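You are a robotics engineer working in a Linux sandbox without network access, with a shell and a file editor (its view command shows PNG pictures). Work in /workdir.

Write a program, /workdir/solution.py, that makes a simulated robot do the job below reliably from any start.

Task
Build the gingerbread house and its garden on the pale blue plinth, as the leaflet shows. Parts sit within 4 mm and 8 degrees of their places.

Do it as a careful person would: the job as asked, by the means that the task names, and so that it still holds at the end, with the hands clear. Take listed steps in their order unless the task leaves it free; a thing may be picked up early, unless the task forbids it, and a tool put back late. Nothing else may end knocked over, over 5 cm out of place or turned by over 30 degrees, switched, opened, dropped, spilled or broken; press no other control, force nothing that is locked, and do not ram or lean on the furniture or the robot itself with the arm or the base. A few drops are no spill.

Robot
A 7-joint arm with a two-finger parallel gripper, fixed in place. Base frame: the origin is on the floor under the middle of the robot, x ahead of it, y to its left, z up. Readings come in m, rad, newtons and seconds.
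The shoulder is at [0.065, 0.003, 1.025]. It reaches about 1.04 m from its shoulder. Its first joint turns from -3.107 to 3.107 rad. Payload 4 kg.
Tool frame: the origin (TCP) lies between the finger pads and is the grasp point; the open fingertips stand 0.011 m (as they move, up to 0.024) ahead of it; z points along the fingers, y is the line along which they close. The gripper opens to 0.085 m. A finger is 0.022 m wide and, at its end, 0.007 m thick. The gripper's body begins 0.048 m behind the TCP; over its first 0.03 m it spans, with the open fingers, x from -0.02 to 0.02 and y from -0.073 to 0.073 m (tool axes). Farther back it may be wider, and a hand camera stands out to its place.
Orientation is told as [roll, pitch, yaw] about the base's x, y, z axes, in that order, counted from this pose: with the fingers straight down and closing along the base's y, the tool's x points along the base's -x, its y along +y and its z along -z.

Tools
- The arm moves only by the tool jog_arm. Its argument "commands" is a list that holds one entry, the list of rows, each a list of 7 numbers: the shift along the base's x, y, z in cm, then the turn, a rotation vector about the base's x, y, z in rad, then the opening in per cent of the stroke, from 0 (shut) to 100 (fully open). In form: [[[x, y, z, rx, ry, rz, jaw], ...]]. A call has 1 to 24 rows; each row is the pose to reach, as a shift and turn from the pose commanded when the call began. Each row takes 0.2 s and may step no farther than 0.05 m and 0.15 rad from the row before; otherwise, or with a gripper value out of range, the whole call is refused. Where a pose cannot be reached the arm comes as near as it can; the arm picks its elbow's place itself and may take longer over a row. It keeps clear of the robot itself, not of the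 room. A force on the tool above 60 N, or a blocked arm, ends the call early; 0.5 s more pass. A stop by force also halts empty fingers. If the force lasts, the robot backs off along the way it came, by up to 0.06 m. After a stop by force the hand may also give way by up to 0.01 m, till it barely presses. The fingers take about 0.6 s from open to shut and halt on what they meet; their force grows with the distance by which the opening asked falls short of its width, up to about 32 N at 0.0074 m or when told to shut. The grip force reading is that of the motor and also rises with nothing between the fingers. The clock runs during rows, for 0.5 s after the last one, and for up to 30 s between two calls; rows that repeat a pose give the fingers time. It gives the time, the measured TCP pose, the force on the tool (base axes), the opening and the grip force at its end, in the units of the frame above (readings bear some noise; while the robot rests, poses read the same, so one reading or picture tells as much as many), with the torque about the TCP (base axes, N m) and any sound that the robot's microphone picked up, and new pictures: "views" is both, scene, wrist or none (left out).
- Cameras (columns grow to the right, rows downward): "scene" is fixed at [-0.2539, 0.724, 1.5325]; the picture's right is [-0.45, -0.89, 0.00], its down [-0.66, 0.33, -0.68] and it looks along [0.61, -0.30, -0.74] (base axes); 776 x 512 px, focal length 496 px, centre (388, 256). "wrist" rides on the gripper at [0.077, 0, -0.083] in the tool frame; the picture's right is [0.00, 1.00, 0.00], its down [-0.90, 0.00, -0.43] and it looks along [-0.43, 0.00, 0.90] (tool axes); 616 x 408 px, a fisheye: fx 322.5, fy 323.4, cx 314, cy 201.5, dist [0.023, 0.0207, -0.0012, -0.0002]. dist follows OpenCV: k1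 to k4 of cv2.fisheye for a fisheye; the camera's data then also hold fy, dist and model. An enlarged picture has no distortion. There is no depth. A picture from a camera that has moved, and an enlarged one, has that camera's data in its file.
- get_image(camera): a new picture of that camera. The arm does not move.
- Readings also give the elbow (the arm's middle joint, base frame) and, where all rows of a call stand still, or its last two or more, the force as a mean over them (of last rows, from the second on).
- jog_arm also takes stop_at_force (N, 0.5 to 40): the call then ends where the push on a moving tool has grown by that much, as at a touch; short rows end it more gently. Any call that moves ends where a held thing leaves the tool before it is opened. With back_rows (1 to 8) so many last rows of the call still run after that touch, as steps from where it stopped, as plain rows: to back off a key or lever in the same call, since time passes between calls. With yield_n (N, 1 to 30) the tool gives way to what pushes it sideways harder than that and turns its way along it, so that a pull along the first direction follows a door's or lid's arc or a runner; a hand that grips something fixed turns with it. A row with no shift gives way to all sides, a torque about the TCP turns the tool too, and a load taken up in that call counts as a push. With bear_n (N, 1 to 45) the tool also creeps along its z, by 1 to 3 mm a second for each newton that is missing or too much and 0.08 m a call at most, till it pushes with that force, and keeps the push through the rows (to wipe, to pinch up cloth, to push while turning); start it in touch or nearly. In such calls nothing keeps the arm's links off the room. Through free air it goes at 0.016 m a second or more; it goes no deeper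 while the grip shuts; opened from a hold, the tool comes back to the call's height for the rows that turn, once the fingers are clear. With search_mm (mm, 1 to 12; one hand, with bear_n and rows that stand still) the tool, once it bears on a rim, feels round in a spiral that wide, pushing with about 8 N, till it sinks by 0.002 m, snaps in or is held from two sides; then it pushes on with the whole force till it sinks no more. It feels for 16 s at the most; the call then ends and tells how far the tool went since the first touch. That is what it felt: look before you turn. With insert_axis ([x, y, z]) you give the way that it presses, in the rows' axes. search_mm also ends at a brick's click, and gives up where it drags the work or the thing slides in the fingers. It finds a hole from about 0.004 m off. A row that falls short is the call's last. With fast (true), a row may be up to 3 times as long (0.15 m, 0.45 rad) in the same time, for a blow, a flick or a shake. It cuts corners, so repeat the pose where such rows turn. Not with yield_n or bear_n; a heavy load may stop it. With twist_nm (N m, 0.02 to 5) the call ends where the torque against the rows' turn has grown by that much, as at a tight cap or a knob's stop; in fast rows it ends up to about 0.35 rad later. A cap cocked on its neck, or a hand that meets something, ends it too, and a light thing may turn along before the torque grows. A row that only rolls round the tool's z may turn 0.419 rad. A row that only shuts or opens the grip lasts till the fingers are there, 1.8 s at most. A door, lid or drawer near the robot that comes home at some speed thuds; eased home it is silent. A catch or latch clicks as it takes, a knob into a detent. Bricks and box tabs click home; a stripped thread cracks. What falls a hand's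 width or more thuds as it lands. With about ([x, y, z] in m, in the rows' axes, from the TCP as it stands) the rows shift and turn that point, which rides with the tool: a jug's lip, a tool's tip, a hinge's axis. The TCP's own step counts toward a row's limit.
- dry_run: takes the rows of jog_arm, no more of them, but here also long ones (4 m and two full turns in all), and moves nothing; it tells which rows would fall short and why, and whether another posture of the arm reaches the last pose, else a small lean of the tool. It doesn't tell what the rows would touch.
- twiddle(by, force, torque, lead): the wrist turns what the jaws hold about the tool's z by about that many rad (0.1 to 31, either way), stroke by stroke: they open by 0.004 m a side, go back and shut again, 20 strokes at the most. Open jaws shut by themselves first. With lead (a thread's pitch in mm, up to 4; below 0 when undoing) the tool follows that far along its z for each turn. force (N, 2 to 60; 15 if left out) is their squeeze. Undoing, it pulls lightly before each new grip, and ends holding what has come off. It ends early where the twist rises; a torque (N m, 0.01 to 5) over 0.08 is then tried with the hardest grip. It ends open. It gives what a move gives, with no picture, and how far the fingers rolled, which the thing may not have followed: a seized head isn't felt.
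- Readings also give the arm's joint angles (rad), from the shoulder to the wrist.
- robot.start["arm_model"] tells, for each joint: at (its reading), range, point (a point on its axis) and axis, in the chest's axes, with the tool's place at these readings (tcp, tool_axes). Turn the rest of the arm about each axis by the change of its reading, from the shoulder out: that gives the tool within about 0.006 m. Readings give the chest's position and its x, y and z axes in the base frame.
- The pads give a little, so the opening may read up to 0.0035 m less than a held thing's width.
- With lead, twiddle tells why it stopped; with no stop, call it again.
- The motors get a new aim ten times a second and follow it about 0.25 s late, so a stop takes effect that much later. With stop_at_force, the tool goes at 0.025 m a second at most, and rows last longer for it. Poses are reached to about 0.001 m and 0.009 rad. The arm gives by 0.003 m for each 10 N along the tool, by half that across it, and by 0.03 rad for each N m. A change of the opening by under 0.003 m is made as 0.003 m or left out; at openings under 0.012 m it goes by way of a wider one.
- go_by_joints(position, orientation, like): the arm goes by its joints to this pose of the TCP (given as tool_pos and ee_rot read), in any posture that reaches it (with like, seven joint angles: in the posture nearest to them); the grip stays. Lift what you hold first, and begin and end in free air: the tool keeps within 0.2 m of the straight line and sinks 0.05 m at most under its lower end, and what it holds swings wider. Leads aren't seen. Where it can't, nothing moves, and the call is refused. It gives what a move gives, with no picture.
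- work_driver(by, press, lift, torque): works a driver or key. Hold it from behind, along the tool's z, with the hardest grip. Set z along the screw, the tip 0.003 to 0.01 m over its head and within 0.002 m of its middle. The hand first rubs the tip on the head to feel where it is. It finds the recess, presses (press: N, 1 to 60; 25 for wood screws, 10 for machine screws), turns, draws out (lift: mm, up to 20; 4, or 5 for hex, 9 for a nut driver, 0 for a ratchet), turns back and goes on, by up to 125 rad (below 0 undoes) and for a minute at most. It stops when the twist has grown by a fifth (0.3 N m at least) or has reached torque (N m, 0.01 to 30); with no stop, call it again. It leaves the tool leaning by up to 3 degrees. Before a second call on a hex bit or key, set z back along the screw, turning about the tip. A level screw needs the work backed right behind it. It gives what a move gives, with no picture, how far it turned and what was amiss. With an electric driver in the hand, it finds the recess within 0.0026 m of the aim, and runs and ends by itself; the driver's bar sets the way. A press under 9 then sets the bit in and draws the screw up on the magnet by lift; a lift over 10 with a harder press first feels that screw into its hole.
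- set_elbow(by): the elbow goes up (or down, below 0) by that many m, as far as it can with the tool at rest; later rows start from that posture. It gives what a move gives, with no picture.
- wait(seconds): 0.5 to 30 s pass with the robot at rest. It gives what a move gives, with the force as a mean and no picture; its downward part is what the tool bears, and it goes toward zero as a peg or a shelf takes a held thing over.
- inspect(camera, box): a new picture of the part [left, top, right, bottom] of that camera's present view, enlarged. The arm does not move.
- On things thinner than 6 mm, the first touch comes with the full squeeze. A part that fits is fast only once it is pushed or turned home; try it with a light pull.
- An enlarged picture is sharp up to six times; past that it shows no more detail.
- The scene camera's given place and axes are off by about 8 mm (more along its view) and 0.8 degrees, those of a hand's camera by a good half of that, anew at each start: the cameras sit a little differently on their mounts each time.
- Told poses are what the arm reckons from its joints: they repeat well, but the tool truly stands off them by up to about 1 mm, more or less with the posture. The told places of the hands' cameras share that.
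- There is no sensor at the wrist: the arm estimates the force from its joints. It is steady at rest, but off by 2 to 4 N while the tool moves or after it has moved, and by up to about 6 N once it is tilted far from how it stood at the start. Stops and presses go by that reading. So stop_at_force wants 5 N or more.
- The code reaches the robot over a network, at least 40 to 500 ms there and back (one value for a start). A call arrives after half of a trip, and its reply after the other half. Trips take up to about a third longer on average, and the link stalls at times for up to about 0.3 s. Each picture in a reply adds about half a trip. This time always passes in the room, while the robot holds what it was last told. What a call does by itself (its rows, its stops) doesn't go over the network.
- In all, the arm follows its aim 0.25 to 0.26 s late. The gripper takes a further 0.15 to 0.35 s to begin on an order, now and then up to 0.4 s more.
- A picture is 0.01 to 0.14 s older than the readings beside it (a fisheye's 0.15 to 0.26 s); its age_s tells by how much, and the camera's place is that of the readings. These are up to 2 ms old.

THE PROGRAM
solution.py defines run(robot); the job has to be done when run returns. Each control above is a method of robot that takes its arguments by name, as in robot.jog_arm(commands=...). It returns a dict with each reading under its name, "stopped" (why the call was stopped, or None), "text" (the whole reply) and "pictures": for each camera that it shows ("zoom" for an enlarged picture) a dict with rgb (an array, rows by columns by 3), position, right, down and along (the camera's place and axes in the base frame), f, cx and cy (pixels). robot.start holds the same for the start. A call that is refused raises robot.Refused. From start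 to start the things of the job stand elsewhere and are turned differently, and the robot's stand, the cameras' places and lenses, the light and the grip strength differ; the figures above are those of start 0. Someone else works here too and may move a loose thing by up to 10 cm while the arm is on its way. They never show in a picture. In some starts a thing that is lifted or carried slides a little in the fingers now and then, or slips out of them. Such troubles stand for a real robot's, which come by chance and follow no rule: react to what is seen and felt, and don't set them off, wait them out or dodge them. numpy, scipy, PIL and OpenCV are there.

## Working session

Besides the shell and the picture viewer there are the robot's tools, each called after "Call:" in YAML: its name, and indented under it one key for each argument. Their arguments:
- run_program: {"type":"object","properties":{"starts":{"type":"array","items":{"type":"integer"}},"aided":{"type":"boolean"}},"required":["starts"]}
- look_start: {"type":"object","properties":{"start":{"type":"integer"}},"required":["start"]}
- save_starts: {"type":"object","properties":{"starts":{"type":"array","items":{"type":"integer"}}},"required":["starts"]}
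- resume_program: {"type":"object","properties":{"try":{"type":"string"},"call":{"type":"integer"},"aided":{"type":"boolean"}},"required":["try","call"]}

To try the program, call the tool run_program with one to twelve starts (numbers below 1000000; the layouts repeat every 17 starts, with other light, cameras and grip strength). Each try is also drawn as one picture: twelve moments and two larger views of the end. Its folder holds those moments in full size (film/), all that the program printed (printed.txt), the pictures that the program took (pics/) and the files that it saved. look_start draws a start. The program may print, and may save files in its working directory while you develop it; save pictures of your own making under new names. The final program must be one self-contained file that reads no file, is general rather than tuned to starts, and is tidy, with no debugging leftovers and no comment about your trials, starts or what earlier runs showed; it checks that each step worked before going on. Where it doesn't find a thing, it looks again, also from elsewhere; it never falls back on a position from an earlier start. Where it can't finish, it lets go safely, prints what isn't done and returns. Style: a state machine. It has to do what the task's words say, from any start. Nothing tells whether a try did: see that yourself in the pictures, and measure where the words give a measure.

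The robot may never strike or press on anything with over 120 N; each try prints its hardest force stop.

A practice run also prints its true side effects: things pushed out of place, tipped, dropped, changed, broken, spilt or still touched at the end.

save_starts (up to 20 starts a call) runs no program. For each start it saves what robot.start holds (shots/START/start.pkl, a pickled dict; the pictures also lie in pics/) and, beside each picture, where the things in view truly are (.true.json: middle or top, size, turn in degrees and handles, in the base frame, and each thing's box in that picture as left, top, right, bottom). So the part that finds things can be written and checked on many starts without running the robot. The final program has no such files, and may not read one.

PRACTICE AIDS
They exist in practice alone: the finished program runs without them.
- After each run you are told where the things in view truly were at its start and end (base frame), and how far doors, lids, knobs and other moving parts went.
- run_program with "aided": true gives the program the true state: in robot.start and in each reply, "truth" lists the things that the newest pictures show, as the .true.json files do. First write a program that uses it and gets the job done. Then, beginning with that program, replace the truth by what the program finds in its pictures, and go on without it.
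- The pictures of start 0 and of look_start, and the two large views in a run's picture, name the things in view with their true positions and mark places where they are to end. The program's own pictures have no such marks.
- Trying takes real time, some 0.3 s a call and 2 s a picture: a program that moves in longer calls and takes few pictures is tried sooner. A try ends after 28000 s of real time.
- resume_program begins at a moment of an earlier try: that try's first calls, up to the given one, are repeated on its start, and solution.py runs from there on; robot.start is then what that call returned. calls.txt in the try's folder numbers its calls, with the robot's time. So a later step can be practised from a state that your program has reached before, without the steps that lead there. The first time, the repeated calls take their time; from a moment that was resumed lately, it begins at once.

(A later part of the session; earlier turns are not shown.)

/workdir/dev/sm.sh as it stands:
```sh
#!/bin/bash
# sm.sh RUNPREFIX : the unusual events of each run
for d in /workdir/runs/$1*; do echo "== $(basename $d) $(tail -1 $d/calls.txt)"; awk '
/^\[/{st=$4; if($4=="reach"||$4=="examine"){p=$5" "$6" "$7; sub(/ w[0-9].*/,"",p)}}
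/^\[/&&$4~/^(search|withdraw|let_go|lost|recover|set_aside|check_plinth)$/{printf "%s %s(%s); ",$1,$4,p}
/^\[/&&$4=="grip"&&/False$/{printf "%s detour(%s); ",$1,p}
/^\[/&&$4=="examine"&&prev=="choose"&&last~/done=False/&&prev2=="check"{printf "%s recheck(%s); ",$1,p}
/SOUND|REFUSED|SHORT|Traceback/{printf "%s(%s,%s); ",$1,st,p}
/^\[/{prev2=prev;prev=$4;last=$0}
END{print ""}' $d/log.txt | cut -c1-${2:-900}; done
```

Call:
run_program:
  starts: [129,130,131,132,133,134,135,136,137,138,144,152]

```text
start 129: the program ran to its end; ended at 1384 s after 970 calls; force stops 0; side effects: none; picture: runs/051_start129/film.png
truly, at the start (base frame, m): candy stick middle [0.064, 0.559, 0.76], turned -45.0 degrees; window gable middle [0.315, 0.605, 0.781], turned -45.0 degrees; side wall middle [0.226, 0.693, 0.762], turned -45.0 degrees; side wall middle [0.195, 0.661, 0.762], turned -45.0 degrees; chocolate chimney middle [0.711, 0.112, 0.745], turned -48.0 degrees; door gable middle [0.283, 0.573, 0.781], turned -45.0 degrees; dark tree half middle [0.156, 0.636, 0.76], turned -45.0 degrees; dark tree half middle [0.216, 0.576, 0.76], turned -45.0 degrees; biscuit door middle [0.276, 0.516, 0.755], turned -45.0 degrees; gingerbread figure middle [0.244, 0.484, 0.763], turned -45.0 degrees; wafer fence middle [0.124, 0.605, 0.749], turned -45.0 degrees; wafer fence middle [0.184, 0.544, 0.749], turned -45.0 degrees; light tree half middle [0.467, 0.141, 0.759], turned -45.0 degrees; roof panel middle [0.346, 0.179, 0.735], turned 45.0 degrees; gumdrop middle [0.004, 0.553, 0.74], turned -11.0 degrees; light tree half middle [0.527, 0.081, 0.759], turned -45.0 degrees
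truly, at the end (base frame, m): candy stick middle [0.329, 0.328, 0.761], turned 15.0 degrees; window gable middle [0.464, 0.422, 0.782], turned -45.0 degrees; side wall middle [0.399, 0.422, 0.763], turned -135.0 degrees; side wall middle [0.465, 0.356, 0.763], turned -135.0 degrees; chocolate chimney middle [0.454, 0.411, 0.851], turned -45.0 degrees; door gable middle [0.399, 0.356, 0.782], turned -45.0 degrees; dark tree half middle [0.364, 0.471, 0.761], turned -45.0 degrees; dark tree half middle [0.514, 0.321, 0.761], turned 135.0 degrees; biscuit door middle [0.395, 0.327, 0.756], turned -135.0 degrees; gingerbread figure middle [0.329, 0.392, 0.764], turned -45.0 degrees; wafer fence middle [0.296, 0.36, 0.75], turned -45.0 degrees; wafer fence middle [0.402, 0.254, 0.75], turned -45.0 degrees; light tree half middle [0.363, 0.471, 0.775], turned -134.0 degrees; roof panel middle [0.407, 0.413, 0.824], turned 135.0 degrees; gumdrop middle [0.43, 0.288, 0.744], turned -89.0 degrees; light tree half middle [0.513, 0.321, 0.775], turned -135.0 degrees
the house and its garden are built

start 130: the program ran to its end; ended at 1547 s after 995 calls; force stops 0; side effects: none; picture: runs/051_start130/film.png
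truly, at the start (base frame, m): candy stick middle [0.099, 0.523, 0.76], turned -45.0 degrees; window gable middle [0.35, 0.569, 0.781], turned -45.0 degrees; side wall middle [0.262, 0.658, 0.762], turned -45.0 degrees; side wall middle [0.23, 0.626, 0.762], turned -45.0 degrees; chocolate chimney middle [0.738, 0.051, 0.745], turned 53.0 degrees; door gable middle [0.318, 0.537, 0.781], turned -45.0 degrees; dark tree half middle [0.191, 0.601, 0.76], turned -45.0 degrees; dark tree half middle [0.251, 0.541, 0.76], turned -45.0 degrees; biscuit door middle [0.311, 0.481, 0.755], turned -45.0 degrees; gingerbread figure middle [0.279, 0.449, 0.763], turned -45.0 degrees; wafer fence middle [0.159, 0.569, 0.749], turned -45.0 degrees; wafer fence middle [0.219, 0.509, 0.749], turned -45.0 degrees; light tree half middle [0.502, 0.106, 0.759], turned -45.0 degrees; roof panel middle [0.619, 0.191, 0.736], turned -62.0 degrees; gumdrop middle [0.079, 0.676, 0.734], turned 139.0 degrees; light tree half middle [0.562, 0.046, 0.759], turned -45.0 degrees
truly, at the end (base frame, m): candy stick middle [0.363, 0.293, 0.761], turned -135.0 degrees; window gable middle [0.499, 0.386, 0.782], turned -45.0 degrees; side wall middle [0.434, 0.386, 0.763], turned -135.0 degrees; side wall middle [0.5, 0.321, 0.763], turned -135.0 degrees; chocolate chimney middle [0.489, 0.376, 0.851], turned -45.0 degrees; door gable middle [0.434, 0.321, 0.782], turned -45.0 degrees; dark tree half middle [0.399, 0.435, 0.761], turned -45.0 degrees; dark tree half middle [0.549, 0.286, 0.761], turned 135.0 degrees; biscuit door middle [0.43, 0.291, 0.756], turned 45.0 degrees; gingerbread figure middle [0.364, 0.357, 0.764], turned -45.0 degrees; wafer fence middle [0.332, 0.325, 0.75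], turned -45.0 degrees; wafer fence middle [0.438, 0.219, 0.75], turned -45.0 degrees; light tree half middle [0.399, 0.435, 0.775], turned -135.0 degrees; roof panel middle [0.443, 0.378, 0.824], turned -45.0 degrees; gumdrop middle [0.465, 0.253, 0.744], turned 83.0 degrees; light tree half middle [0.549, 0.286, 0.775], turned 46.0 degrees
stopped: stopped in row 5: the held thing left the tool; the commanded pose is now the measured one
the left roof panel has left the fingers
the house and its garden are built

start 131: the program ran to its end; ended at 1264 s after 899 calls; force stops 0; side effects: none; picture: runs/051_start131/film.png
truly, at the start (base frame, m): candy stick middle [0.39, 0.5, 0.76], turned -90.0 degrees; window gable middle [0.6, 0.355, 0.781], turned -90.0 degrees; side wall middle [0.6, 0.48, 0.762], turned -90.0 degrees; side wall middle [0.555, 0.48, 0.762], turned -90.0 degrees; chocolate chimney middle [0.351, -0.233, 0.745], turned -90.0 degrees; door gable middle [0.555, 0.355, 0.781], turned -90.0 degrees; dark tree half middle [0.51, 0.49, 0.76], turned -90.0 degrees; dark tree half middle [0.51, 0.405, 0.76], turned -90.0 degrees; biscuit door middle [0.51, 0.32, 0.755], turned -90.0 degrees; gingerbread figure middle [0.465, 0.32, 0.763], turned -90.0 degrees; wafer fence middle [0.465, 0.49, 0.749], turned -90.0 degrees; wafer fence middle [0.465, 0.405, 0.749], turned -90.0 degrees; light tree half middle [0.38, -0.08, 0.759], turned -90.0 degrees; roof panel middle [0.605, -0.122, 0.736], turned -50.0 degrees; gumdrop middle [0.32, 0.455, 0.734], turned -80.0 degrees; light tree half middle [0.38, -0.165, 0.759], turned -90.0 degrees
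truly, at the end (base frame, m): candy stick middle [0.414, 0.15, 0.761], turned 45.0 degrees; window gable middle [0.576, 0.12, 0.782], turned -90.0 degrees; side wall middle [0.53, 0.074, 0.763], turned 180.0 degrees; chocolate chimney middle [0.562, 0.12, 0.851], turned -90.0 degrees; door gable middle [0.484, 0.12, 0.782], turned -90.0 degrees; dark tree half middle [0.54, 0.226, 0.761], turned 90.0 degrees; dark tree half middle [0.54, 0.014, 0.761], turned -90.0 degrees; biscuit door middle [0.46, 0.102, 0.756], turned -180.0 degrees; gingerbread figure middle [0.46, 0.195, 0.764], turned -90.0 degrees; wafer fence middle [0.414, 0.195, 0.75], turned 90.0 degrees; wafer fence middle [0.414, 0.045, 0.75], turned 90.0 degrees; light tree half middle [0.54, 0.226, 0.775], turned 179.0 degrees; roof panel middle [0.53, 0.086, 0.824], turned 90.0 degrees; gumdrop middle [0.458, 0.05, 0.744], turned -37.0 degrees; light tree half middle [0.54, 0.014, 0.775], turned 0.0 degrees; roof panel middle [0.53, 0.154, 0.824], turned -90.0 degrees
the house and its garden are built

start 132: the program ran to its end; ended at 1386 s after 905 calls; force stops 0; side effects: none; picture: runs/051_start132/film.png
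truly, at the start (base frame, m): candy stick middle [0.064, 0.629, 0.76], turned -45.0 degrees; window gable middle [0.315, 0.675, 0.781], turned -45.0 degrees; side wall middle [0.226, 0.764, 0.762], turned -45.0 degrees; side wall middle [0.195, 0.732, 0.762], turned -45.0 degrees; chocolate chimney middle [0.473, 0.109, 0.739], turned 117.0 degrees; door gable middle [0.283, 0.643, 0.781], turned -45.0 degrees; dark tree half middle [0.156, 0.707, 0.76], turned -45.0 degrees; dark tree half middle [0.216, 0.647, 0.76], turned -45.0 degrees; biscuit door middle [0.276, 0.587, 0.755], turned -45.0 degrees; gingerbread figure middle [0.244, 0.555, 0.763], turned -45.0 degrees; wafer fence middle [0.124, 0.675, 0.749], turned -45.0 degrees; wafer fence middle [0.184, 0.615, 0.749], turned -45.0 degrees; light tree half middle [0.467, 0.212, 0.759], turned -45.0 degrees; roof panel middle [0.652, 0.342, 0.736], turned 80.0 degrees; gumdrop middle [0.097, 0.53, 0.74], turned -35.0 degrees; light tree half middle [0.527, 0.152, 0.759], turned -45.0 degrees
truly, at the end (base frame, m): candy stick middle [0.328, 0.399, 0.761], turned -90.0 degrees; window gable middle [0.464, 0.492, 0.782], turned -45.0 degrees; side wall middle [0.399, 0.493, 0.763], turned -135.0 degrees; side wall middle [0.464, 0.427, 0.763], turned -135.0 degrees; chocolate chimney middle [0.454, 0.483, 0.851], turned 135.0 degrees; door gable middle [0.399, 0.427, 0.782], turned -45.0 degrees; dark tree half middle [0.364, 0.542, 0.761], turned 135.0 degrees; dark tree half middle [0.513, 0.392, 0.761], turned -45.0 degrees; biscuit door middle [0.395, 0.397, 0.756], turned -134.0 degrees; gingerbread figure middle [0.329, 0.463, 0.764], turned -45.0 degrees; wafer fence middle [0.297, 0.431,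 0.75], turned 135.0 degrees; wafer fence middle [0.402, 0.325, 0.75], turned -45.0 degrees; light tree half middle [0.363, 0.542, 0.775], turned 45.0 degrees; roof panel middle [0.407, 0.484, 0.824], turned -45.0 degrees; gumdrop middle [0.43, 0.359, 0.744], turned 38.0 degrees; light tree half middle [0.513, 0.392, 0.775], turned 45.0 degrees
the house and its garden are built

start 133: the program ran to its end; ended at 1364 s after 911 calls; force stops 0; side effects: none; picture: runs/051_start133/film.png
truly, at the start (base frame, m): candy stick middle [0.39, 0.5, 0.76], turned -90.0 degrees; window gable middle [0.6, 0.355, 0.781], turned -90.0 degrees; side wall middle [0.6, 0.48, 0.762], turned -90.0 degrees; side wall middle [0.555, 0.48, 0.762], turned -90.0 degrees; chocolate chimney middle [0.416, -0.1, 0.745], turned -85.0 degrees; door gable middle [0.555, 0.355, 0.781], turned -90.0 degrees; dark tree half middle [0.51, 0.49, 0.76], turned -90.0 degrees; dark tree half middle [0.51, 0.405, 0.76], turned -90.0 degrees; biscuit door middle [0.51, 0.32, 0.755], turned -90.0 degrees; gingerbread figure middle [0.465, 0.32, 0.763], turned -90.0 degrees; wafer fence middle [0.465, 0.49, 0.749], turned -90.0 degrees; wafer fence middle [0.465, 0.405, 0.749], turned -90.0 degrees; light tree half middle [0.38, -0.08, 0.759], turned -90.0 degrees; roof panel middle [0.55, -0.09, 0.736], turned -90.0 degrees; gumdrop middle [0.639, 0.545, 0.734], turned 82.0 degrees; light tree half middle [0.38, -0.165, 0.759], turned -90.0 degrees
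truly, at the end (base frame, m): candy stick middle [0.414, 0.15, 0.761], turned 90.0 degrees; window gable middle [0.576, 0.12, 0.782], turned -90.0 degrees; side wall middle [0.53, 0.167, 0.763], turned 0.0 degrees; side wall middle [0.53, 0.074, 0.763], turned -180.0 degrees; chocolate chimney middle [0.562, 0.12, 0.851], turned -90.0 degrees; door gable middle [0.484, 0.12, 0.782], turned -90.0 degrees; dark tree half middle [0.54, 0.226, 0.761], turned 90.0 degrees; dark tree half middle [0.54, 0.014, 0.761], turned -90.0 degrees; biscuit door middle [0.46, 0.102, 0.756], turned 180.0 degrees; gingerbread figure middle [0.46, 0.195, 0.764], turned -90.0 degrees; wafer fence middle [0.414, 0.195, 0.75], turned 90.0 degrees; wafer fence middle [0.414, 0.045, 0.75], turned 90.0 degrees; light tree half middle [0.54, 0.226, 0.775], turned -179.0 degrees; roof panel middle [0.531, 0.154, 0.824], turned -90.0 degrees; gumdrop middle [0.458, 0.05, 0.744], turned -11.0 degrees; light tree half middle [0.54, 0.014, 0.775], turned 0.0 degrees
the house and its garden are built

start 134: the program ran to its end; ended at 1326 s after 876 calls; force stops 0; side effects: none; picture: runs/051_start134/film.png
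truly, at the start (base frame, m): candy stick middle [0.028, 0.523, 0.76], turned -45.0 degrees; window gable middle [0.279, 0.569, 0.781], turned -45.0 degrees; side wall middle [0.191, 0.658, 0.762], turned -45.0 degrees; side wall middle [0.159, 0.626, 0.762], turned -45.0 degrees; chocolate chimney middle [0.366, 0.118, 0.745], turned 145.0 degrees; door gable middle [0.248, 0.537, 0.781], turned -45.0 degrees; dark tree half middle [0.12, 0.601, 0.76], turned -45.0 degrees; dark tree half middle [0.18, 0.541, 0.76], turned -45.0 degrees; biscuit door middle [0.241, 0.481, 0.755], turned -45.0 degrees; gingerbread figure middle [0.209, 0.449, 0.763], turned -45.0 degrees; wafer fence middle [0.089, 0.569, 0.749], turned -45.0 degrees; wafer fence middle [0.149, 0.509, 0.749], turned -45.0 degrees; light tree half middle [0.431, 0.106, 0.759], turned -45.0 degrees; roof panel middle [0.543, 0.209, 0.736], turned 138.0 degrees; gumdrop middle [0.108, 0.501, 0.74], turned -131.0 degrees; light tree half middle [0.491, 0.046, 0.759], turned -45.0 degrees
truly, at the end (base frame, m): candy stick middle [0.293, 0.293, 0.761], turned -180.0 degrees; window gable middle [0.429, 0.386, 0.782], turned -45.0 degrees; side wall middle [0.363, 0.387, 0.763], turned 45.0 degrees; side wall middle [0.429, 0.321, 0.763], turned 45.0 degrees; chocolate chimney middle [0.418, 0.376, 0.851], turned 135.0 degrees; door gable middle [0.364, 0.321, 0.782], turned -45.0 degrees; dark tree half middle [0.328, 0.435, 0.761], turned 135.0 degrees; dark tree half middle [0.478, 0.286, 0.761], turned -46.0 degrees; biscuit door middle [0.359, 0.291, 0.756], turned -134.0 degrees; gingerbread figure middle [0.294, 0.357, 0.764], turned -46.0 degrees; wafer fence middle [0.261, 0.325, 0.75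], turned 135.0 degrees; wafer fence middle [0.367, 0.219, 0.75], turned 135.0 degrees; light tree half middle [0.328, 0.435, 0.775], turned 46.0 degrees; roof panel middle [0.372, 0.378, 0.824], turned -45.0 degrees; gumdrop middle [0.394, 0.253, 0.744], turned -89.0 degrees; light tree half middle [0.478, 0.286, 0.775], turned 45.0 degrees
the house and its garden are built

start 135: the program ran to its end; ended at 1441 s after 996 calls; force stops 0; side effects: none; picture: runs/051_start135/film.png
truly, at the start (base frame, m): candy stick middle [-0.007, 0.629, 0.76], turned -45.0 degrees; window gable middle [0.244, 0.675, 0.781], turned -45.0 degrees; side wall middle [0.156, 0.764, 0.762], turned -45.0 degrees; side wall middle [0.124, 0.732, 0.762], turned -45.0 degrees; chocolate chimney middle [0.327, 0.209, 0.742], turned 75.0 degrees; door gable middle [0.212, 0.643, 0.781], turned -45.0 degrees; dark tree half middle [0.085, 0.707, 0.76], turned -45.0 degrees; dark tree half middle [0.145, 0.647, 0.76], turned -45.0 degrees; biscuit door middle [0.205, 0.587, 0.755], turned -45.0 degrees; gingerbread figure middle [0.173, 0.555, 0.763], turned -45.0 degrees; wafer fence middle [0.053, 0.675, 0.749], turned -45.0 degrees; wafer fence middle [0.113, 0.615, 0.749], turned -45.0 degrees; light tree half middle [0.396, 0.212, 0.759], turned -45.0 degrees; roof panel middle [0.541, 0.282, 0.736], turned 73.0 degrees; gumdrop middle [0.033, 0.524, 0.74], turned 138.0 degrees; light tree half middle [0.456, 0.152, 0.759], turned -45.0 degrees
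truly, at the end (base frame, m): candy stick middle [0.258, 0.399, 0.761], turned 135.0 degrees; window gable middle [0.393, 0.492, 0.782], turned -45.0 degrees; side wall middle [0.328, 0.493, 0.763], turned -135.0 degrees; side wall middle [0.394, 0.427, 0.763], turned -135.0 degrees; chocolate chimney middle [0.383, 0.482, 0.851], turned -45.0 degrees; door gable middle [0.328, 0.427, 0.782], turned -45.0 degrees; dark tree half middle [0.293, 0.542, 0.761], turned 135.0 degrees; dark tree half middle [0.443, 0.392, 0.761], turned -44.0 degrees; biscuit door middle [0.324, 0.397, 0.756], turned -136.0 degrees; gingerbread figure middle [0.258, 0.463, 0.764], turned -45.0 degrees; wafer fence middle [0.226, 0.43, 0.75], turned 135.0 degrees; wafer fence middle [0.332, 0.324, 0.75], turned -44.0 degrees; light tree half middle [0.293, 0.541, 0.775], turned -135.0 degrees; roof panel middle [0.337, 0.483, 0.824], turned -45.0 degrees; gumdrop middle [0.36, 0.36, 0.744], turned -9.0 degrees; light tree half middle [0.443, 0.392, 0.775], turned 45.0 degrees
stopped: stopped in row 6: the held thing left the tool; the commanded pose is now the measured one
the right roof panel has left the fingers
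the house and its garden are built

start 136: the program ran to its end; ended at 655 s after 280 calls; force stops 0; side effects: ginger wall1 broken; picture: runs/051_start136/film.png
truly, at the start (base frame, m): candy stick middle [0.064, 0.629, 0.76], turned -45.0 degrees; window gable middle [0.315, 0.675, 0.781], turned -45.0 degrees; side wall middle [0.226, 0.764, 0.762], turned -45.0 degrees; side wall middle [0.195, 0.732, 0.762], turned -45.0 degrees; chocolate chimney middle [0.649, 0.088, 0.742], turned -58.0 degrees; door gable middle [0.283, 0.643, 0.781], turned -45.0 degrees; dark tree half middle [0.156, 0.707, 0.76], turned -45.0 degrees; dark tree half middle [0.216, 0.647, 0.76], turned -45.0 degrees; biscuit door middle [0.276, 0.587, 0.755], turned -45.0 degrees; gingerbread figure middle [0.244, 0.555, 0.763], turned -45.0 degrees; wafer fence middle [0.124, 0.675, 0.749], turned -45.0 degrees; wafer fence middle [0.184, 0.615, 0.749], turned -45.0 degrees; light tree half middle [0.467, 0.212, 0.759], turned -45.0 degrees; roof panel middle [0.615, 0.356, 0.736], turned 113.0 degrees; gumdrop middle [0.004, 0.57, 0.729], turned -45.0 degrees; light tree half middle [0.527, 0.152, 0.759], turned -45.0 degrees
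truly, at the end (base frame, m): candy stick middle [0.064, 0.629, 0.76], turned -45.0 degrees; window gable middle [0.464, 0.492, 0.782], turned -45.0 degrees; side wall middle [2.973, 13.576, -59.979], turned -45.0 degrees; side wall middle [0.464, 0.427, 0.763], turned -135.0 degrees; chocolate chimney middle [0.649, 0.088, 0.742], turned -58.0 degrees; door gable middle [0.399, 0.427, 0.782], turned -45.0 degrees; dark tree half middle [0.156, 0.707, 0.76], turned -45.0 degrees; dark tree half middle [0.216, 0.647, 0.76], turned -45.0 degrees; biscuit door middle [0.276, 0.587, 0.755], turned -45.0 degrees; gingerbread figure middle [0.244, 0.555, 0.763], turned -45.0 degrees; wafer fence middle [0.124, 0.675, 0.749], turned -45.0 degrees; wafer fence middle [0.184, 0.615, 0.749], turned -45.0 degrees; light tree half middle [0.467, 0.212, 0.759], turned -45.0 degrees; roof panel middle [0.615, 0.356, 0.736], turned 113.0 degrees; gumdrop middle [0.004, 0.57, 0.729], turned -45.0 degrees; light tree half middle [0.527, 0.152, 0.759], turned -45.0 degrees
not done: left wall, left roof panel, right roof panel, ridge roll, chimney, right dark tree half, left dark tree half, left light tree half, right light tree half, door, figure, orange gumdrop, purple gumdrop, right candy stick, left candy stick, right fence, left fence

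start 137: the program ran to its end; ended at 1527 s after 892 calls; force stops 0; side effects: none; picture: runs/051_start137/film.png
truly, at the start (base frame, m): candy stick middle [0.064, 0.629, 0.76], turned -45.0 degrees; window gable middle [0.315, 0.675, 0.781], turned -45.0 degrees; side wall middle [0.226, 0.764, 0.762], turned -45.0 degrees; side wall middle [0.195, 0.732, 0.762], turned -45.0 degrees; chocolate chimney middle [0.677, 0.149, 0.745], turned 77.0 degrees; door gable middle [0.283, 0.643, 0.781], turned -45.0 degrees; dark tree half middle [0.156, 0.707, 0.76], turned -45.0 degrees; dark tree half middle [0.216, 0.647, 0.76], turned -45.0 degrees; biscuit door middle [0.276, 0.587, 0.755], turned -45.0 degrees; gingerbread figure middle [0.244, 0.555, 0.763], turned -45.0 degrees; wafer fence middle [0.124, 0.675, 0.749], turned -45.0 degrees; wafer fence middle [0.184, 0.615, 0.749], turned -45.0 degrees; light tree half middle [0.467, 0.212, 0.759], turned -45.0 degrees; roof panel middle [0.594, 0.325, 0.736], turned -45.0 degrees; gumdrop middle [0.025, 0.728, 0.734], turned 155.0 degrees; light tree half middle [0.527, 0.152, 0.759], turned -45.0 degrees
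truly, at the end (base frame, m): candy stick middle [0.328, 0.398, 0.761], turned 0.0 degrees; window gable middle [0.464, 0.492, 0.782], turned -45.0 degrees; side wall middle [0.464, 0.426, 0.763], turned -135.0 degrees; chocolate chimney middle [0.454, 0.482, 0.851], turned 135.0 degrees; door gable middle [0.399, 0.427, 0.782], turned -45.0 degrees; dark tree half middle [0.363, 0.542, 0.761], turned 135.0 degrees; dark tree half middle [0.513, 0.391, 0.761], turned -45.0 degrees; biscuit door middle [0.395, 0.397, 0.756], turned -135.0 degrees; gingerbread figure middle [0.329, 0.463, 0.764], turned -45.0 degrees; wafer fence middle [0.296, 0.43, 0.75], turned 135.0 degrees; wafer fence middle [0.402, 0.325, 0.75], turned 135.0 degrees; light tree half middle [0.364, 0.541, 0.775], turned -136.0 degrees; roof panel middle [0.455, 0.435, 0.824], turned -45.0 degrees; gumdrop middle [0.43, 0.359, 0.744], turned -176.0 degrees; light tree half middle [0.513, 0.391, 0.775], turned 45.0 degrees; roof panel middle [0.408, 0.484, 0.824], turned 135.0 degrees
the house and its garden are built

start 138: the program ran to its end; ended at 1611 s after 925 calls; force stops 0; side effects: none; picture: runs/051_start138/film.png
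truly, at the start (base frame, m): candy stick middle [0.028, 0.665, 0.76], turned -45.0 degrees; window gable middle [0.279, 0.711, 0.781], turned -45.0 degrees; side wall middle [0.191, 0.799, 0.762], turned -45.0 degrees; side wall middle [0.159, 0.767, 0.762], turned -45.0 degrees; chocolate chimney middle [0.547, 0.238, 0.745], turned 53.0 degrees; door gable middle [0.248, 0.679, 0.781], turned -45.0 degrees; dark tree half middle [0.12, 0.742, 0.76], turned -45.0 degrees; dark tree half middle [0.18, 0.682, 0.76], turned -45.0 degrees; biscuit door middle [0.241, 0.622, 0.755], turned -45.0 degrees; gingerbread figure middle [0.209, 0.59, 0.763], turned -45.0 degrees; wafer fence middle [0.089, 0.711, 0.749], turned -45.0 degrees; wafer fence middle [0.149, 0.651, 0.749], turned -45.0 degrees; light tree half middle [0.431, 0.247, 0.759], turned -45.0 degrees; roof panel middle [0.603, 0.382, 0.736], turned 126.0 degrees; gumdrop middle [0.042, 0.698, 0.74], turned 160.0 degrees; light tree half middle [0.491, 0.187, 0.759], turned -45.0 degrees
truly, at the end (base frame, m): candy stick middle [0.293, 0.434, 0.761], turned -15.0 degrees; window gable middle [0.429, 0.528, 0.782], turned -45.0 degrees; side wall middle [0.363, 0.528, 0.763], turned -135.0 degrees; side wall middle [0.429, 0.462, 0.763], turned -135.0 degrees; chocolate chimney middle [0.418, 0.518, 0.851], turned -45.0 degrees; door gable middle [0.363, 0.463, 0.782], turned -45.0 degrees; dark tree half middle [0.328, 0.577, 0.761], turned 136.0 degrees; dark tree half middle [0.478, 0.427, 0.761], turned -45.0 degrees; biscuit door middle [0.359, 0.433, 0.756], turned -133.0 degrees; gingerbread figure middle [0.294, 0.499, 0.764], turned -45.0 degrees; wafer fence middle [0.261, 0.466, 0.75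], turned -45.0 degrees; wafer fence middle [0.367, 0.36, 0.75], turned 135.0 degrees; light tree half middle [0.328, 0.577, 0.775], turned 46.0 degrees; roof panel middle [0.372, 0.519, 0.824], turned -45.0 degrees; gumdrop middle [0.394, 0.395, 0.744], turned 175.0 degrees; light tree half middle [0.478, 0.427, 0.775], turned -134.0 degrees
stopped: stopped in row 1: the held thing left the tool; the commanded pose is now the measured one
the house and its garden are built

start 144: the program ran to its end; ended at 2233 s after 1256 calls; force stops 0; side effects: none; picture: runs/051_start144/film.png
truly, at the start (base frame, m): candy stick middle [0.028, 0.665, 0.76], turned -45.0 degrees; window gable middle [0.279, 0.711, 0.781], turned -45.0 degrees; side wall middle [0.191, 0.799, 0.762], turned -45.0 degrees; side wall middle [0.159, 0.767, 0.762], turned -45.0 degrees; chocolate chimney middle [0.291, 0.291, 0.739], turned 132.0 degrees; door gable middle [0.248, 0.679, 0.781], turned -45.0 degrees; dark tree half middle [0.12, 0.742, 0.76], turned -45.0 degrees; dark tree half middle [0.18, 0.682, 0.76], turned -45.0 degrees; biscuit door middle [0.241, 0.622, 0.755], turned -45.0 degrees; gingerbread figure middle [0.209, 0.59, 0.763], turned -45.0 degrees; wafer fence middle [0.089, 0.711, 0.749], turned -45.0 degrees; wafer fence middle [0.149, 0.651, 0.749], turned -45.0 degrees; light tree half middle [0.431, 0.247, 0.759], turned -45.0 degrees; roof panel middle [0.68, 0.188, 0.736], turned -178.0 degrees; gumdrop middle [0.0, 0.767, 0.734], turned 60.0 degrees; light tree half middle [0.491, 0.187, 0.759], turned -45.0 degrees
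truly, at the end (base frame, m): candy stick middle [0.293, 0.435, 0.761], turned -45.0 degrees; window gable middle [0.429, 0.528, 0.782], turned -45.0 degrees; side wall middle [0.429, 0.462, 0.763], turned -135.0 degrees; chocolate chimney middle [0.419, 0.518, 0.851], turned 135.0 degrees; door gable middle [0.364, 0.463, 0.782], turned -45.0 degrees; dark tree half middle [0.328, 0.577, 0.761], turned 136.0 degrees; dark tree half middle [0.478, 0.427, 0.761], turned -44.0 degrees; biscuit door middle [0.36, 0.433, 0.756], turned -136.0 degrees; gingerbread figure middle [0.294, 0.499, 0.764], turned -45.0 degrees; wafer fence middle [0.261, 0.466, 0.75], turned 135.0 degrees; wafer fence middle [0.367, 0.36, 0.75], turned -45.0 degrees; light tree half middle [0.328, 0.578, 0.775], turned 45.0 degrees; roof panel middle [0.372, 0.519, 0.824], turned -45.0 degrees; gumdrop middle [0.395, 0.395, 0.744], turned 65.0 degrees; light tree half middle [0.478, 0.427, 0.775], turned 45.0 degrees; roof panel middle [0.42, 0.471, 0.824], turned 135.0 degrees
the ridge roll has left the fingers
stopped: stopped in row 10: the held thing left the tool; the commanded pose is now the measured one
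the chimney has left the fingers
the house and its garden are built

start 152: the program ran to its end; ended at 1458 s after 964 calls; force stops 0; side effects: none; picture: runs/051_start152/film.png
truly, at the start (base frame, m): candy stick middle [-0.007, 0.629, 0.76], turned -45.0 degrees; window gable middle [0.244, 0.675, 0.781], turned -45.0 degrees; side wall middle [0.156, 0.764, 0.762], turned -45.0 degrees; side wall middle [0.124, 0.732, 0.762], turned -45.0 degrees; chocolate chimney middle [0.327, 0.209, 0.742], turned 75.0 degrees; door gable middle [0.212, 0.643, 0.781], turned -45.0 degrees; dark tree half middle [0.085, 0.707, 0.76], turned -45.0 degrees; dark tree half middle [0.145, 0.647, 0.76], turned -45.0 degrees; biscuit door middle [0.205, 0.587, 0.755], turned -45.0 degrees; gingerbread figure middle [0.173, 0.555, 0.763], turned -45.0 degrees; wafer fence middle [0.053, 0.675, 0.749], turned -45.0 degrees; wafer fence middle [0.113, 0.615, 0.749], turned -45.0 degrees; light tree half middle [0.396, 0.212, 0.759], turned -45.0 degrees; roof panel middle [0.541, 0.282, 0.736], turned 73.0 degrees; gumdrop middle [0.033, 0.524, 0.74], turned 138.0 degrees; light tree half middle [0.456, 0.152, 0.759], turned -45.0 degrees
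truly, at the end (base frame, m): candy stick middle [0.258, 0.399, 0.761], turned 150.0 degrees; window gable middle [0.393, 0.492, 0.782], turned -45.0 degrees; side wall middle [0.328, 0.492, 0.763], turned -135.0 degrees; side wall middle [0.393, 0.426, 0.763], turned -135.0 degrees; chocolate chimney middle [0.383, 0.482, 0.851], turned 135.0 degrees; door gable middle [0.328, 0.427, 0.782], turned -45.0 degrees; dark tree half middle [0.293, 0.542, 0.761], turned 135.0 degrees; dark tree half middle [0.443, 0.392, 0.761], turned 135.0 degrees; biscuit door middle [0.324, 0.398, 0.756], turned -134.0 degrees; gingerbread figure middle [0.258, 0.463, 0.764], turned -45.0 degrees; wafer fence middle [0.226, 0.43, 0.75], turned 135.0 degrees; wafer fence middle [0.332, 0.325, 0.75], turned 135.0 degrees; light tree half middle [0.293, 0.542, 0.775], turned -134.0 degrees; roof panel middle [0.337, 0.483, 0.824], turned 135.0 degrees; gumdrop middle [0.359, 0.36, 0.744], turned -15.0 degrees; light tree half middle [0.443, 0.392, 0.775], turned -134.0 degrees
the ridge roll has left the fingers
the chimney has left the fingers
the house and its garden are built
```

```bash
cd /workdir; dev/sm.sh 051 600; grep -n "left wall" runs/051_start136/log.txt | head; awk '/reach left wall/{f=1} f{print; n++} n>50{exit}' runs/051_start136/log.txt | cut -c1-200
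```

```text
== 051_start129 970 1384.4 s jog_arm
[847 recheck(left fence); [899 recheck(left fence); 
== 051_start130 995 1547.2 s set_elbow
[210 recover(left roof panel); [214 lost(left roof panel); [216 search(left roof panel); [919 recheck(left fence); 
== 051_start131 899 1263.8 s jog_arm
[820 check_plinth(right fence); 
== 051_start132 905 1386.2 s jog_arm
[72 recheck(door gable); [840 recheck(left fence); 
== 051_start133 911 1364.0 s set_elbow
[628 detour(orange gumdrop); 
== 051_start134 876 1325.6 s jog_arm

== 051_start135 996 1441.0 s jog_arm
[262 recover(right roof panel); [266 lost(right roof panel); [268 search(right roof panel); [855 withdraw(right fence); [881 recheck(right fence); 
== 051_start136 280 655.4 s jog_arm
[177 let_go(left wall); [185 search(left wall); 
== 051_start137 892 1526.8 s jog_arm

== 051_start138 925 1611.2 s jog_arm
[638 recover(orange gumdrop); [692 recheck(orange gumdrop); 
== 051_start144 1256 2233.1 s jog_arm
[161 detour(left wall); [354 lost(ridge roll); [356 search(ridge roll); [396 recover(chimney); [400 lost(chimney); [402 search(chimney); [461 search(chimney); [517 search(chimney); [569 search(chimney); [636 detour(chimney); [673 detour(chimney); [1223 recheck(left fence); 
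== 051_start152 964 1458.3 s set_elbow
[301 lost(ridge roll); [303 search(ridge roll); [358 check_plinth(ridge roll); [391 lost(chimney); [393 search(chimney); 
122:[154 t239 c69] reach left wall w15.5 g0.1 F[-1.  1. -0.] 
127:[179 t282 c73] choose left wall w20.4 g0.1 F[ 0. -1. -2.] off[ 69.3 313.6  -0.9][ 0.4 -1.1 90. ] done=False
128:[179 t282 c73] examine left wall w20.4 g0.1 F[ 0. -1. -2.] 
130:   at_rest left wall m0.13 [ 79. 358.   8.] up[0.1 1.  0.1] x[-0.6 -0.8  0.1]
131:   seatings left wall 0.00+ 0.00- 0.06- [ 69.5 315.3  -0.9][  0.8  -0.3 -90.5]
132:[185 t290 c74] search left wall w20.4 g0.2 F[-2. -0. -1.] 
133:   at_rest left wall m0.16 [ 68. 370.  -0.] up[-0.   1.  -0.2] x[-0.  1. -0.]
134:   at_rest left wall m0.03 [ 61. 424. -17.] up[0. 1. 0.] x[ 0.5 -0.8  0. ]
135:   at_rest left wall m0.05 [ 76. 328.   4.] up[-0.  1. -0.] x[-0.4  0.9 -0. ]
136:   at_rest left wall m0.01 [109. 419. -13.] up[-0.  1. -0.] x[-0.4 -0.9 -0. ]
[154 t239 c69] reach left wall w15.5 g0.1 F[-1.  1. -0.] 
   fit45 sight_part WALL m0.81 d[ 0.3  0.9 -0.7][-0.5 -1.   0.1]
[160 t254 c73] grip  w19.5 g0.1 F[-0.  0.  3.] plan 6.6 g2.2 pk1.5 z[ 0.   0.5 -0.8] x[0.  0.8 0.5] -> z[ 0.5 -0.  -0.8] x[0.8 0.  0.5] r3 True
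   fit46 sight_part WALL m0.80 d[-0.2 -0.2 -0.2][ 0.1  0.  -0.1]
[177 t278 c73] let_go  w5.3 g0.0 F[-0. -1.  1.] 
[179 t282 c73] choose left wall w20.4 g0.1 F[ 0. -1. -2.] off[ 69.3 313.6  -0.9][ 0.4 -1.1 90. ] done=False
[179 t282 c73] examine left wall w20.4 g0.1 F[ 0. -1. -2.] 
   fit47 examine WALL m0.12 d[12.1 27.  -5.2][ 0.1  0.9 -5.5]
   at_rest left wall m0.13 [ 79. 358.   8.] up[0.1 1.  0.1] x[-0.6 -0.8  0.1]
   seatings left wall 0.00+ 0.00- 0.06- [ 69.5 315.3  -0.9][  0.8  -0.3 -90.5]
[185 t290 c74] search left wall w20.4 g0.2 F[-2. -0. -1.] 
   at_rest left wall m0.16 [ 68. 370.  -0.] up[-0.   1.  -0.2] x[-0.  1. -0.]
   at_rest left wall m0.03 [ 61. 424. -17.] up[0. 1. 0.] x[ 0.5 -0.8  0. ]
   at_rest left wall m0.05 [ 76. 328.   4.] up[-0.  1. -0.] x[-0.4  0.9 -0. ]
   at_rest left wall m0.01 [109. 419. -13.] up[-0.  1. -0.] x[-0.4 -0.9 -0. ]
   at_rest left wall m0.00 
   locate left wall m0.16 [ 68. 370.  -0.] up[-0.   1.  -0.2] x[-0.  1. -0.]
   seatings left wall 0.01+ 0.03- 0.11- [ 67.8 314.8  -2. ][ -3.2   4.3 -89. ]
   at_rest left wall m0.17 [ 69. 369.  -1.] up[-0.   1.  -0.1] x[ 0.  1. -0.]
   at_rest left wall m0.06 [-250. -504.  -19.] up[-0.1  1.  -0.1] x[ 1.  -0.1 -0.1]
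   at_rest left wall m0.02 [264. -84. -19.] up[-0.  1. -0.] x[ 0.3  1.  -0. ]
   at_rest left wall m0.02 [ 78. 427. -17.] up[-0.  1.  0.] x[ 0.5 -0.9 -0. ]
   at_rest left wall m0.02 [-241. -382.  -23.] up[-0.   1.  -0.1] x[-0.  1. -0.]
   locate left wall m0.17 [ 69. 369.  -1.] up[-0.   1.  -0.1] x[ 0.  1. -0.]
   seatings left wall 0.00+ 0.00- 0.10- [ 69.7 314.5  -2.1][  1.1   1.  -90.4]
[237 t379 c81] examine left wall w20.4 g0.1 F[-0. -0. -0.] 
   fit48 examine WALL m0.17 d[ 1.2 -2.8 -1.1][-4.5 -0.   1.4]
   at_rest left wall m0.18 [ 70. 373.   1.] up[ 0.1  1.  -0.1] x[-0.1  1.   0.1]
   seatings left wall 0.00+ 0.00- 0.09- [ 68.8 313.7  -1.5][ -1.4  -5.3 -93. ]
[243 t392 c82] reach left wall w20.4 g0.1 F[1. 1. 0.] 
[243 t392 c112] choose left wall w20.4 g0.1 F[1. 1. 0.] 
[243 t392 c112] examine left wall w20.4 g0.1 F[1. 1. 0.] 
   fit49 examine WALL m0.15 d[-0.4 -2.   0.3][-0.6 -0.   1.3]
   at_rest left wall m0.19 [ 71. 363.  -1.] up[ 0.1  1.  -0. ] x[-0.1  1.   0.1]
   seatings left wall 0.00+ 0.00- 0.11- [ 67.1 314.7  -0.8][  1.1  -0.2 -89.3]
[249 t430 c113] reach left wall w20.4 g0.1 F[ 1.  1. -0.] 
[249 t430 c143] choose left wall w20.4 g0.1 F[ 1.  1. -0.] 
[249 t430 c143] examine left wall w20.4 g0.1 F[ 1.  1. -0.] 
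   fit50 examine WALL m0.17 d[ 1.4  0.9 -0. ][ 2.1 -0.3  0.9]
   at_rest left wall m0.19 [ 71. 369.  -0.] up[ 0.1  1.  -0.1] x[-0.1  1.   0.1]
   seatings left wall 0.00+ 0.00- 0.15- [ 67.9 313.6  -0.6][  1.6  -1.  -92. ]
[255 t468 c145] reach left wall w20.4 g0.0 F[-1.  0.  0.] 
[255 t468 c175] choose left wall w20.4 g0.0 F[-1.  0.  0.] 
[255 t468 c175] examine left wall w20.4 g0.0 F[-1.  0.  0.] 
   fit51 examine WALL m0.18 d[-0.3 -0.9 -0.1][-2.3  0.2  0.7]
   at_rest left wall m0.16 [ 67. 373.   4.] up[-0.  1. -0.] x[ 0.  1. -0.]
   seatings left wall 0.00+ 0.00- 0.11- [ 67.3 315.   -0.5][  2.6   1.1 -89.3]
[261 t506 c177] reach left wall w20.4 g0.0 F[-2.  0. -0.] 
[261 t506 c207] choose left wall w20.4 g0.0 F[-2.  0. -0.] 
[261 t506 c207] examine left wall w20.4 g0.0 F[-2.  0. -0.] 
   fit52 examine WALL m0.19 d[0.7 0.5 0.1][1.1 0.2 1.1]
```

View /workdir/runs/051_start136/film.png

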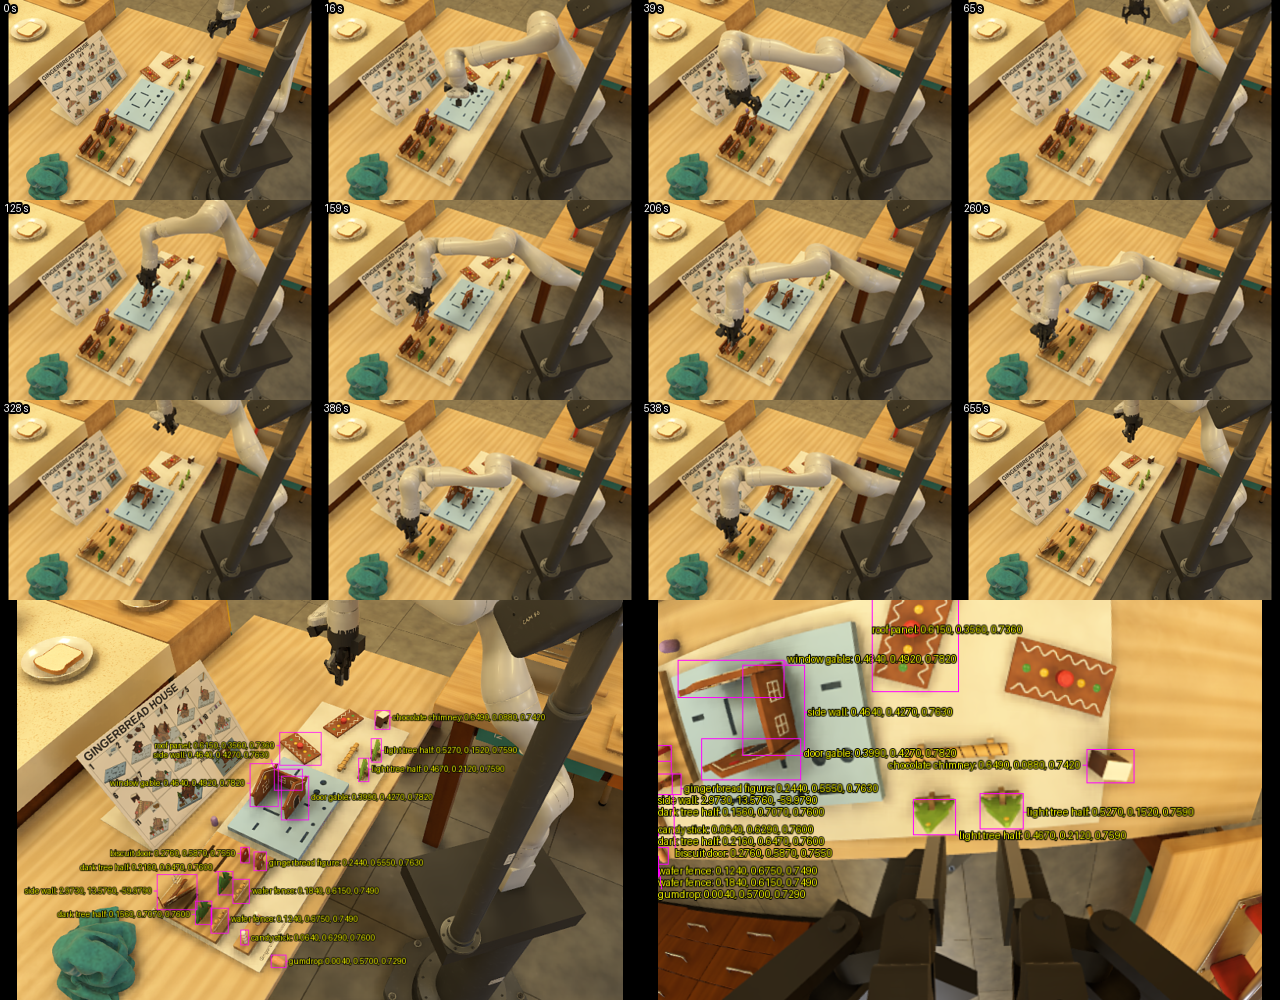

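```bash
cd /workdir && cat dev/z_dev.py; sed -n 155,180p runs/051_start136/calls.txt; grep -n "ask" runs/051_start136/log.txt
```

```text
# ==== DEV
import pickle, time, sys, traceback
LOG = {'fits': [], 'views': [], 'snaps': [], 'truth': []}
_txt = open('log.txt', 'w')
np.set_printoptions(suppress=True, linewidth=200)
NAMES = {id(v): k for k, v in list(globals().items()) if isinstance(v, Shape)}
NAMES.update({id(v): f'FIXTURES[{k}]' for k, v in enumerate(FIXTURES)})
CUR = {'state': '', 'calls': 0, 'time': 0, 'pics': 0, 'b': None}
def say(*a): print(*a, file=_txt, flush=True)
class Spy:
    def __init__(self, robot): self._r = robot; self.start = robot.start; self.Refused = robot.Refused
    def __getattr__(self, name):
        def call(**k):
            CUR['calls'] += 1
            try: r = getattr(self._r, name)(**k)
            except self._r.Refused as e:
                say('   REFUSED', name, str(e)[:200]); raise
            CUR['time'] = r.get('time_s', CUR['time']); CUR['pics'] += len(r.get('pictures') or {})
            if r.get('stopped'): say('   STOPPED', name, r['stopped'][:70], r.get('tool_pos'), r.get('contact_force'), r.get('gripper_width'), r.get('grip_force'))
            if r.get('sound') or 'sound' in r.get('text', '').lower(): say('   SOUND', r.get('sound'), r['text'][-200:].replace('\n', ' '))
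            if r.get('truth'): LOG['truth'].append((CUR['calls'], r['truth']))
            return r
        return call
_view0 = Cameras._view
def _view1(self, camera, picture):
    v = _view0(self, camera, picture); v.index = len(LOG['views'])
    LOG['views'].append(dict(n=CUR['pics'], call=CUR['calls'], camera=camera, pose=v.pose, focal=v.focal, centre=v.centre, fisheye=v.fisheye, white=v.white,
        tool=self.arm.pose, width=self.arm.width, elbow=self.arm.elbow, shoulder=self.arm.shoulder, state=CUR['state'], sum=int(v.rgb.sum())))
    return v
Cameras._view = _view1
def _note(who, body, views, others, pivot, prior, pose, text, **more):
    b = CUR['b']; d = motion_of(inverse(body.pose) @ pose)
    LOG['fits'].append(dict(who=who, state=CUR['state'], part=b.part and b.part.name, shape=NAMES[id(body.shape)], pose=body.pose, prior=prior, pivot=pivot,
        views=[(v.index, v.pose, v.white, v.blockers[0].pose) for v in views], others=[(NAMES[id(o.shape)], o.pose) for o in others], **more))
    say(f"   fit{len(LOG['fits'])-1} {who} {NAMES[id(body.shape)]} {text} d{(d[:3]/MM).round(1)}{(d[3:]/DEG).round(1)}")
_fit0 = fit
def fit(body, views, prior, others=(), pivot=None):
    r = _fit0(body, views, prior, others, pivot)
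    who = sys._getframe(1).f_code.co_name
    if who in ('calibrate', 'register_scene', 'sight_plinth'): _note(who.replace('plinth', 'held'), body, views, others, pivot, prior, r.pose, f'q{r.quality:.2f}', result=tuple(r))
    return r
_track0 = track
def track(body, views, others, pivot, usual, possible, *more):
    r = _track0(body, views, others, pivot, usual, possible, *more)
    _note(sys._getframe(2).f_code.co_name, body, views, others, pivot, usual, r.pose, f'm{r.merit:.2f}', result=(r.pose, r.merit, 0, usual), possible=possible, shade=views[0].shade if views else 0)
    return r
def _tell(name):
    f = getattr(Bench, name)
    def g(self, part, *a, **k):
        r = f(self, part, *a, **k)
        if sys._getframe(1).f_code.co_name != '<genexpr>':
            K = None if r.pose is None else inverse(self.kit) @ r.pose
            say(f'   {name} {part.name} m{r.merit:.2f}', '' if K is None else f'{(placed(K, part.shape.middle)/MM).round()} up{K[2,:3].round(1)} x{K[:3,0].round(1)}')
        return r
    setattr(Bench, name, g)
for _n in ('locate', 'at_rest'): _tell(_n)
_seat0 = Bench.seatings
def _seat1(self, part, views):
    r = _seat0(self, part, views); d = motion_of(inverse(self.goal(part)) @ best_of(r).pose) if best_of(r).pose is not None else np.zeros(6)
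    say(f'   seatings {part.name}', ' '.join(f"{f.merit:.2f}{'+' if self.sits_right(part, f.pose) else '-'}" for f in r), f'{(d[:3]/MM).round(1)}{(d[3:]/DEG).round(1)}')
    return r
Bench.seatings = _seat1
_grip0 = Arm.grip
def _grip1(self, o):
    _grip0(self, o)
    if CUR['state'] == 'grip' and self.squeeze > .25: say(f'   ask {o:.1f} -> {self.width:.1f}/{self.squeeze:.1f}')
Arm.grip = _grip1
_follow0 = Arm.follow
def _follow1(self, poses, *a, **k):
    ok = _follow0(self, poses, *a, **k)
    if not ok: say('   SHORT', (motion_of(inverse(poses[-1]) @ self.pose)).round(3), self.joints.round(2), self.joints_for(self.pose).round(2))
    return ok
Arm.follow = _follow1
def _snap(b):
    return dict(calls=CUR['calls'], kit=b.kit, errors=dict(b.cameras.errors), whites=dict(b.cameras.whites), parts=[(p.pose, p.done) for p in b.bench.parts],
                opening=b.arm.opening, aim=b.arm.aim, arrivals=b.arm.arrivals)
def _wrap(name):
    f = getattr(Builder, name)
    @functools.wraps(f)
    def g(self, *a, **k):
        CUR['state'] = name; p = self.part
        if name == 'choose':
            LOG['snaps'].append(_snap(self)); pickle.dump(LOG, open('log.pkl', 'wb'))
            q = next((q for q in self.bench.parts if not q.done), None)
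            if SKIP and q and self.attempts[q.name] >= 2: q.done = True; print('SKIPPED', q.name); say('SKIPPED', q.name)
            if sum(q.done for q in self.bench.parts) >= STOP_AFTER: return self.finish
        s = ''
        if p is not None and p.pose is not None and self.plan is not None and name in ('align', 'insert', 'withdraw', 'release', 'check', 'choose'):
            d = motion_of(inverse(self.plan.place.goal) @ p.pose); s = f'off{(d[:3]/MM).round(1)}{(d[3:]/DEG).round(1)} done={p.done}'
        if name == 'grip' and self.plan:
            P = self.plan; K = inverse(self.kit) @ P.pick.pose @ P.grasp.pose; T = inverse(self.kit) @ P.place.goal @ P.grasp.pose
            s = f'plan {P.cost:.1f} g{P.grasp.cost:.1f} pk{P.pick.cost:.1f} z{K[:3,2].round(1)} x{K[:3,0].round(1)} -> z{T[:3,2].round(1)} x{T[:3,0].round(1)} r{len(P.place.route)} {P.final}'
        say(f"[{CUR['calls']} t{CUR['time']:.0f} c{time.process_time():.0f}] {name} {p.name if p and name in ('reach','examine','search','choose') else ''} w{self.arm.width:.1f} g{self.arm.squeeze:.1f} F{self.arm.force.round(0)} {s}")
        return f(self, *a, **k)
    setattr(Builder, name, g)
STOP_AFTER = 99
SKIP = False
RESUME = None
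def run(robot):
    for n in STATES:
        if hasattr(Builder, n): _wrap(n)
    if RESUME:
        S = pickle.loads(bytes.fromhex(RESUME)); now = robot.start; spy = Spy(robot); spy.start = S['start']; CUR['calls'] = S['calls']
        b = CUR['b'] = Builder(spy); b.arm._read({**now, 'stopped': None})
        b.kit = S['kit']; b.cameras.errors, b.cameras.whites = S['errors'], S['whites']; b.arm.opening, b.arm.aim, b.arm.arrivals = S['opening'], S['aim'], S['arrivals']
        b.bench = Bench(b.kit); b.planner = Planner(b.arm, b.cameras, b.bench)
        for p, (pose, done) in zip(b.bench.parts, S['parts']): p.pose, p.done = pose, done
        b.find_kit = b.choose
    else:
        b = CUR['b'] = Builder(Spy(robot))
    LOG['start'] = {k: v for k, v in b.robot.start.items() if k not in ('pictures', 'truth', 'text')}
    LOG['start']['pictures'] = {k: {**v, 'rgb': np.zeros(np.shape(v['rgb']), np.uint8)[:, :, :0]} for k, v in b.robot.start['pictures'].items()}
    try: b.run()
    except Exception: traceback.print_exc(); say(traceback.format_exc())
    finally:
        if b.bench: LOG['snaps'].append(_snap(b))
        pickle.dump(LOG, open('log.pkl', 'wb'))
STATES = 'find_kit calibrate survey choose search examine reach grip lift carry approach align insert withdraw release check let_go lost recover review finish set_aside check_plinth'.split()
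155 246.9 s jog_arm
156 248.7 s set_elbow
157 250.0 s jog_arm
158 250.8 s jog_arm
159 250.8 s inspect
160 254.0 s jog_arm
161 254.8 s jog_arm
162 254.9 s inspect
163 256.9 s jog_arm
164 258.5 s jog_arm
165 260.0 s jog_arm
166 261.6 s jog_arm
167 263.0 s jog_arm
168 264.6 s jog_arm
169 266.1 s jog_arm
170 267.7 s jog_arm
171 269.3 s jog_arm
172 270.8 s jog_arm
173 272.4 s jog_arm
174 273.8 s jog_arm
175 275.3 s jog_arm
176 276.9 s jog_arm
177 278.5 s jog_arm
178 280.0 s jog_arm
179 282.0 s jog_arm
180 283.8 s jog_arm
57:   ask 6.5 -> 7.1/2.4
80:   ask 6.5 -> 7.1/3.7
103:   ask 6.5 -> 7.1/3.9
```

```bash
cd /workdir && ls dev; ls runs/051_start136; ls runs | awk -F_ '{print $1}' | sort -u | tr '\n' ' '
```

```text
_all.py
cols.pkl
e1.py
e2.py
e3.py
e4.py
e5.py
ed.py
kits.pkl
lay.py
lc.sh
ld.py
lg.py
lib0.py
lo.sh
loose0.pkl
mk.py
mont.py
p_grip.py
rim.py
rl.py
rw.py
sm.sh
t1.py
t10.py
t11.py
t112.py
t112b.py
t12.py
t13.py
t14.py
t15.py
t16.py
t17.py
t18.py
t19.py
t2.py
t20.py
t21.py
t22.py
t23.py
t24.py
t25.py
t26.py
t27.py
t28.py
t29.py
t3.py
t30.py
t31.py
t32.py
t33.py
t34.py
t35.py
t36.py
t37.py
t38.py
t39.py
t4.py
t40.py
t41.py
t42.py
t43.py
t44.py
t45.py
t46.pkl
t46.py
t47.pkl
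t47.py
t48.py
t49.py
t5.py
t50.py
t51.py
t52.py
t53.py
t54.out
t54.py
t55.py
t56.py
t57.pkl
t57.py
t58.py
t6.py
t7.py
t8.py
t9.py
tw.py
tw1.txt
tw2.txt
vis0.py
x_brk.py
x_brk2.py
x_brk3.py
x_grip.py
x_look.py
x_roll.py
x_roll2.py
x_roll3.py
x_roll4.py
x_survey.py
x_tmp.py
x_unc.py
x_wedge.py
z_dev.py
calls.txt
film
film.png
log.pkl
log.txt
pics
printed.txt
solution.py
002 003 004 005 006 007 008 009 010 011 012 013 014 015 016 017 018 019 020 021 022 023 024 025 026 027 028 029 030 031 032 033 034 035 036 037 038 039 040 041 042 043 044 045 046 047 048 049 050 051 
```

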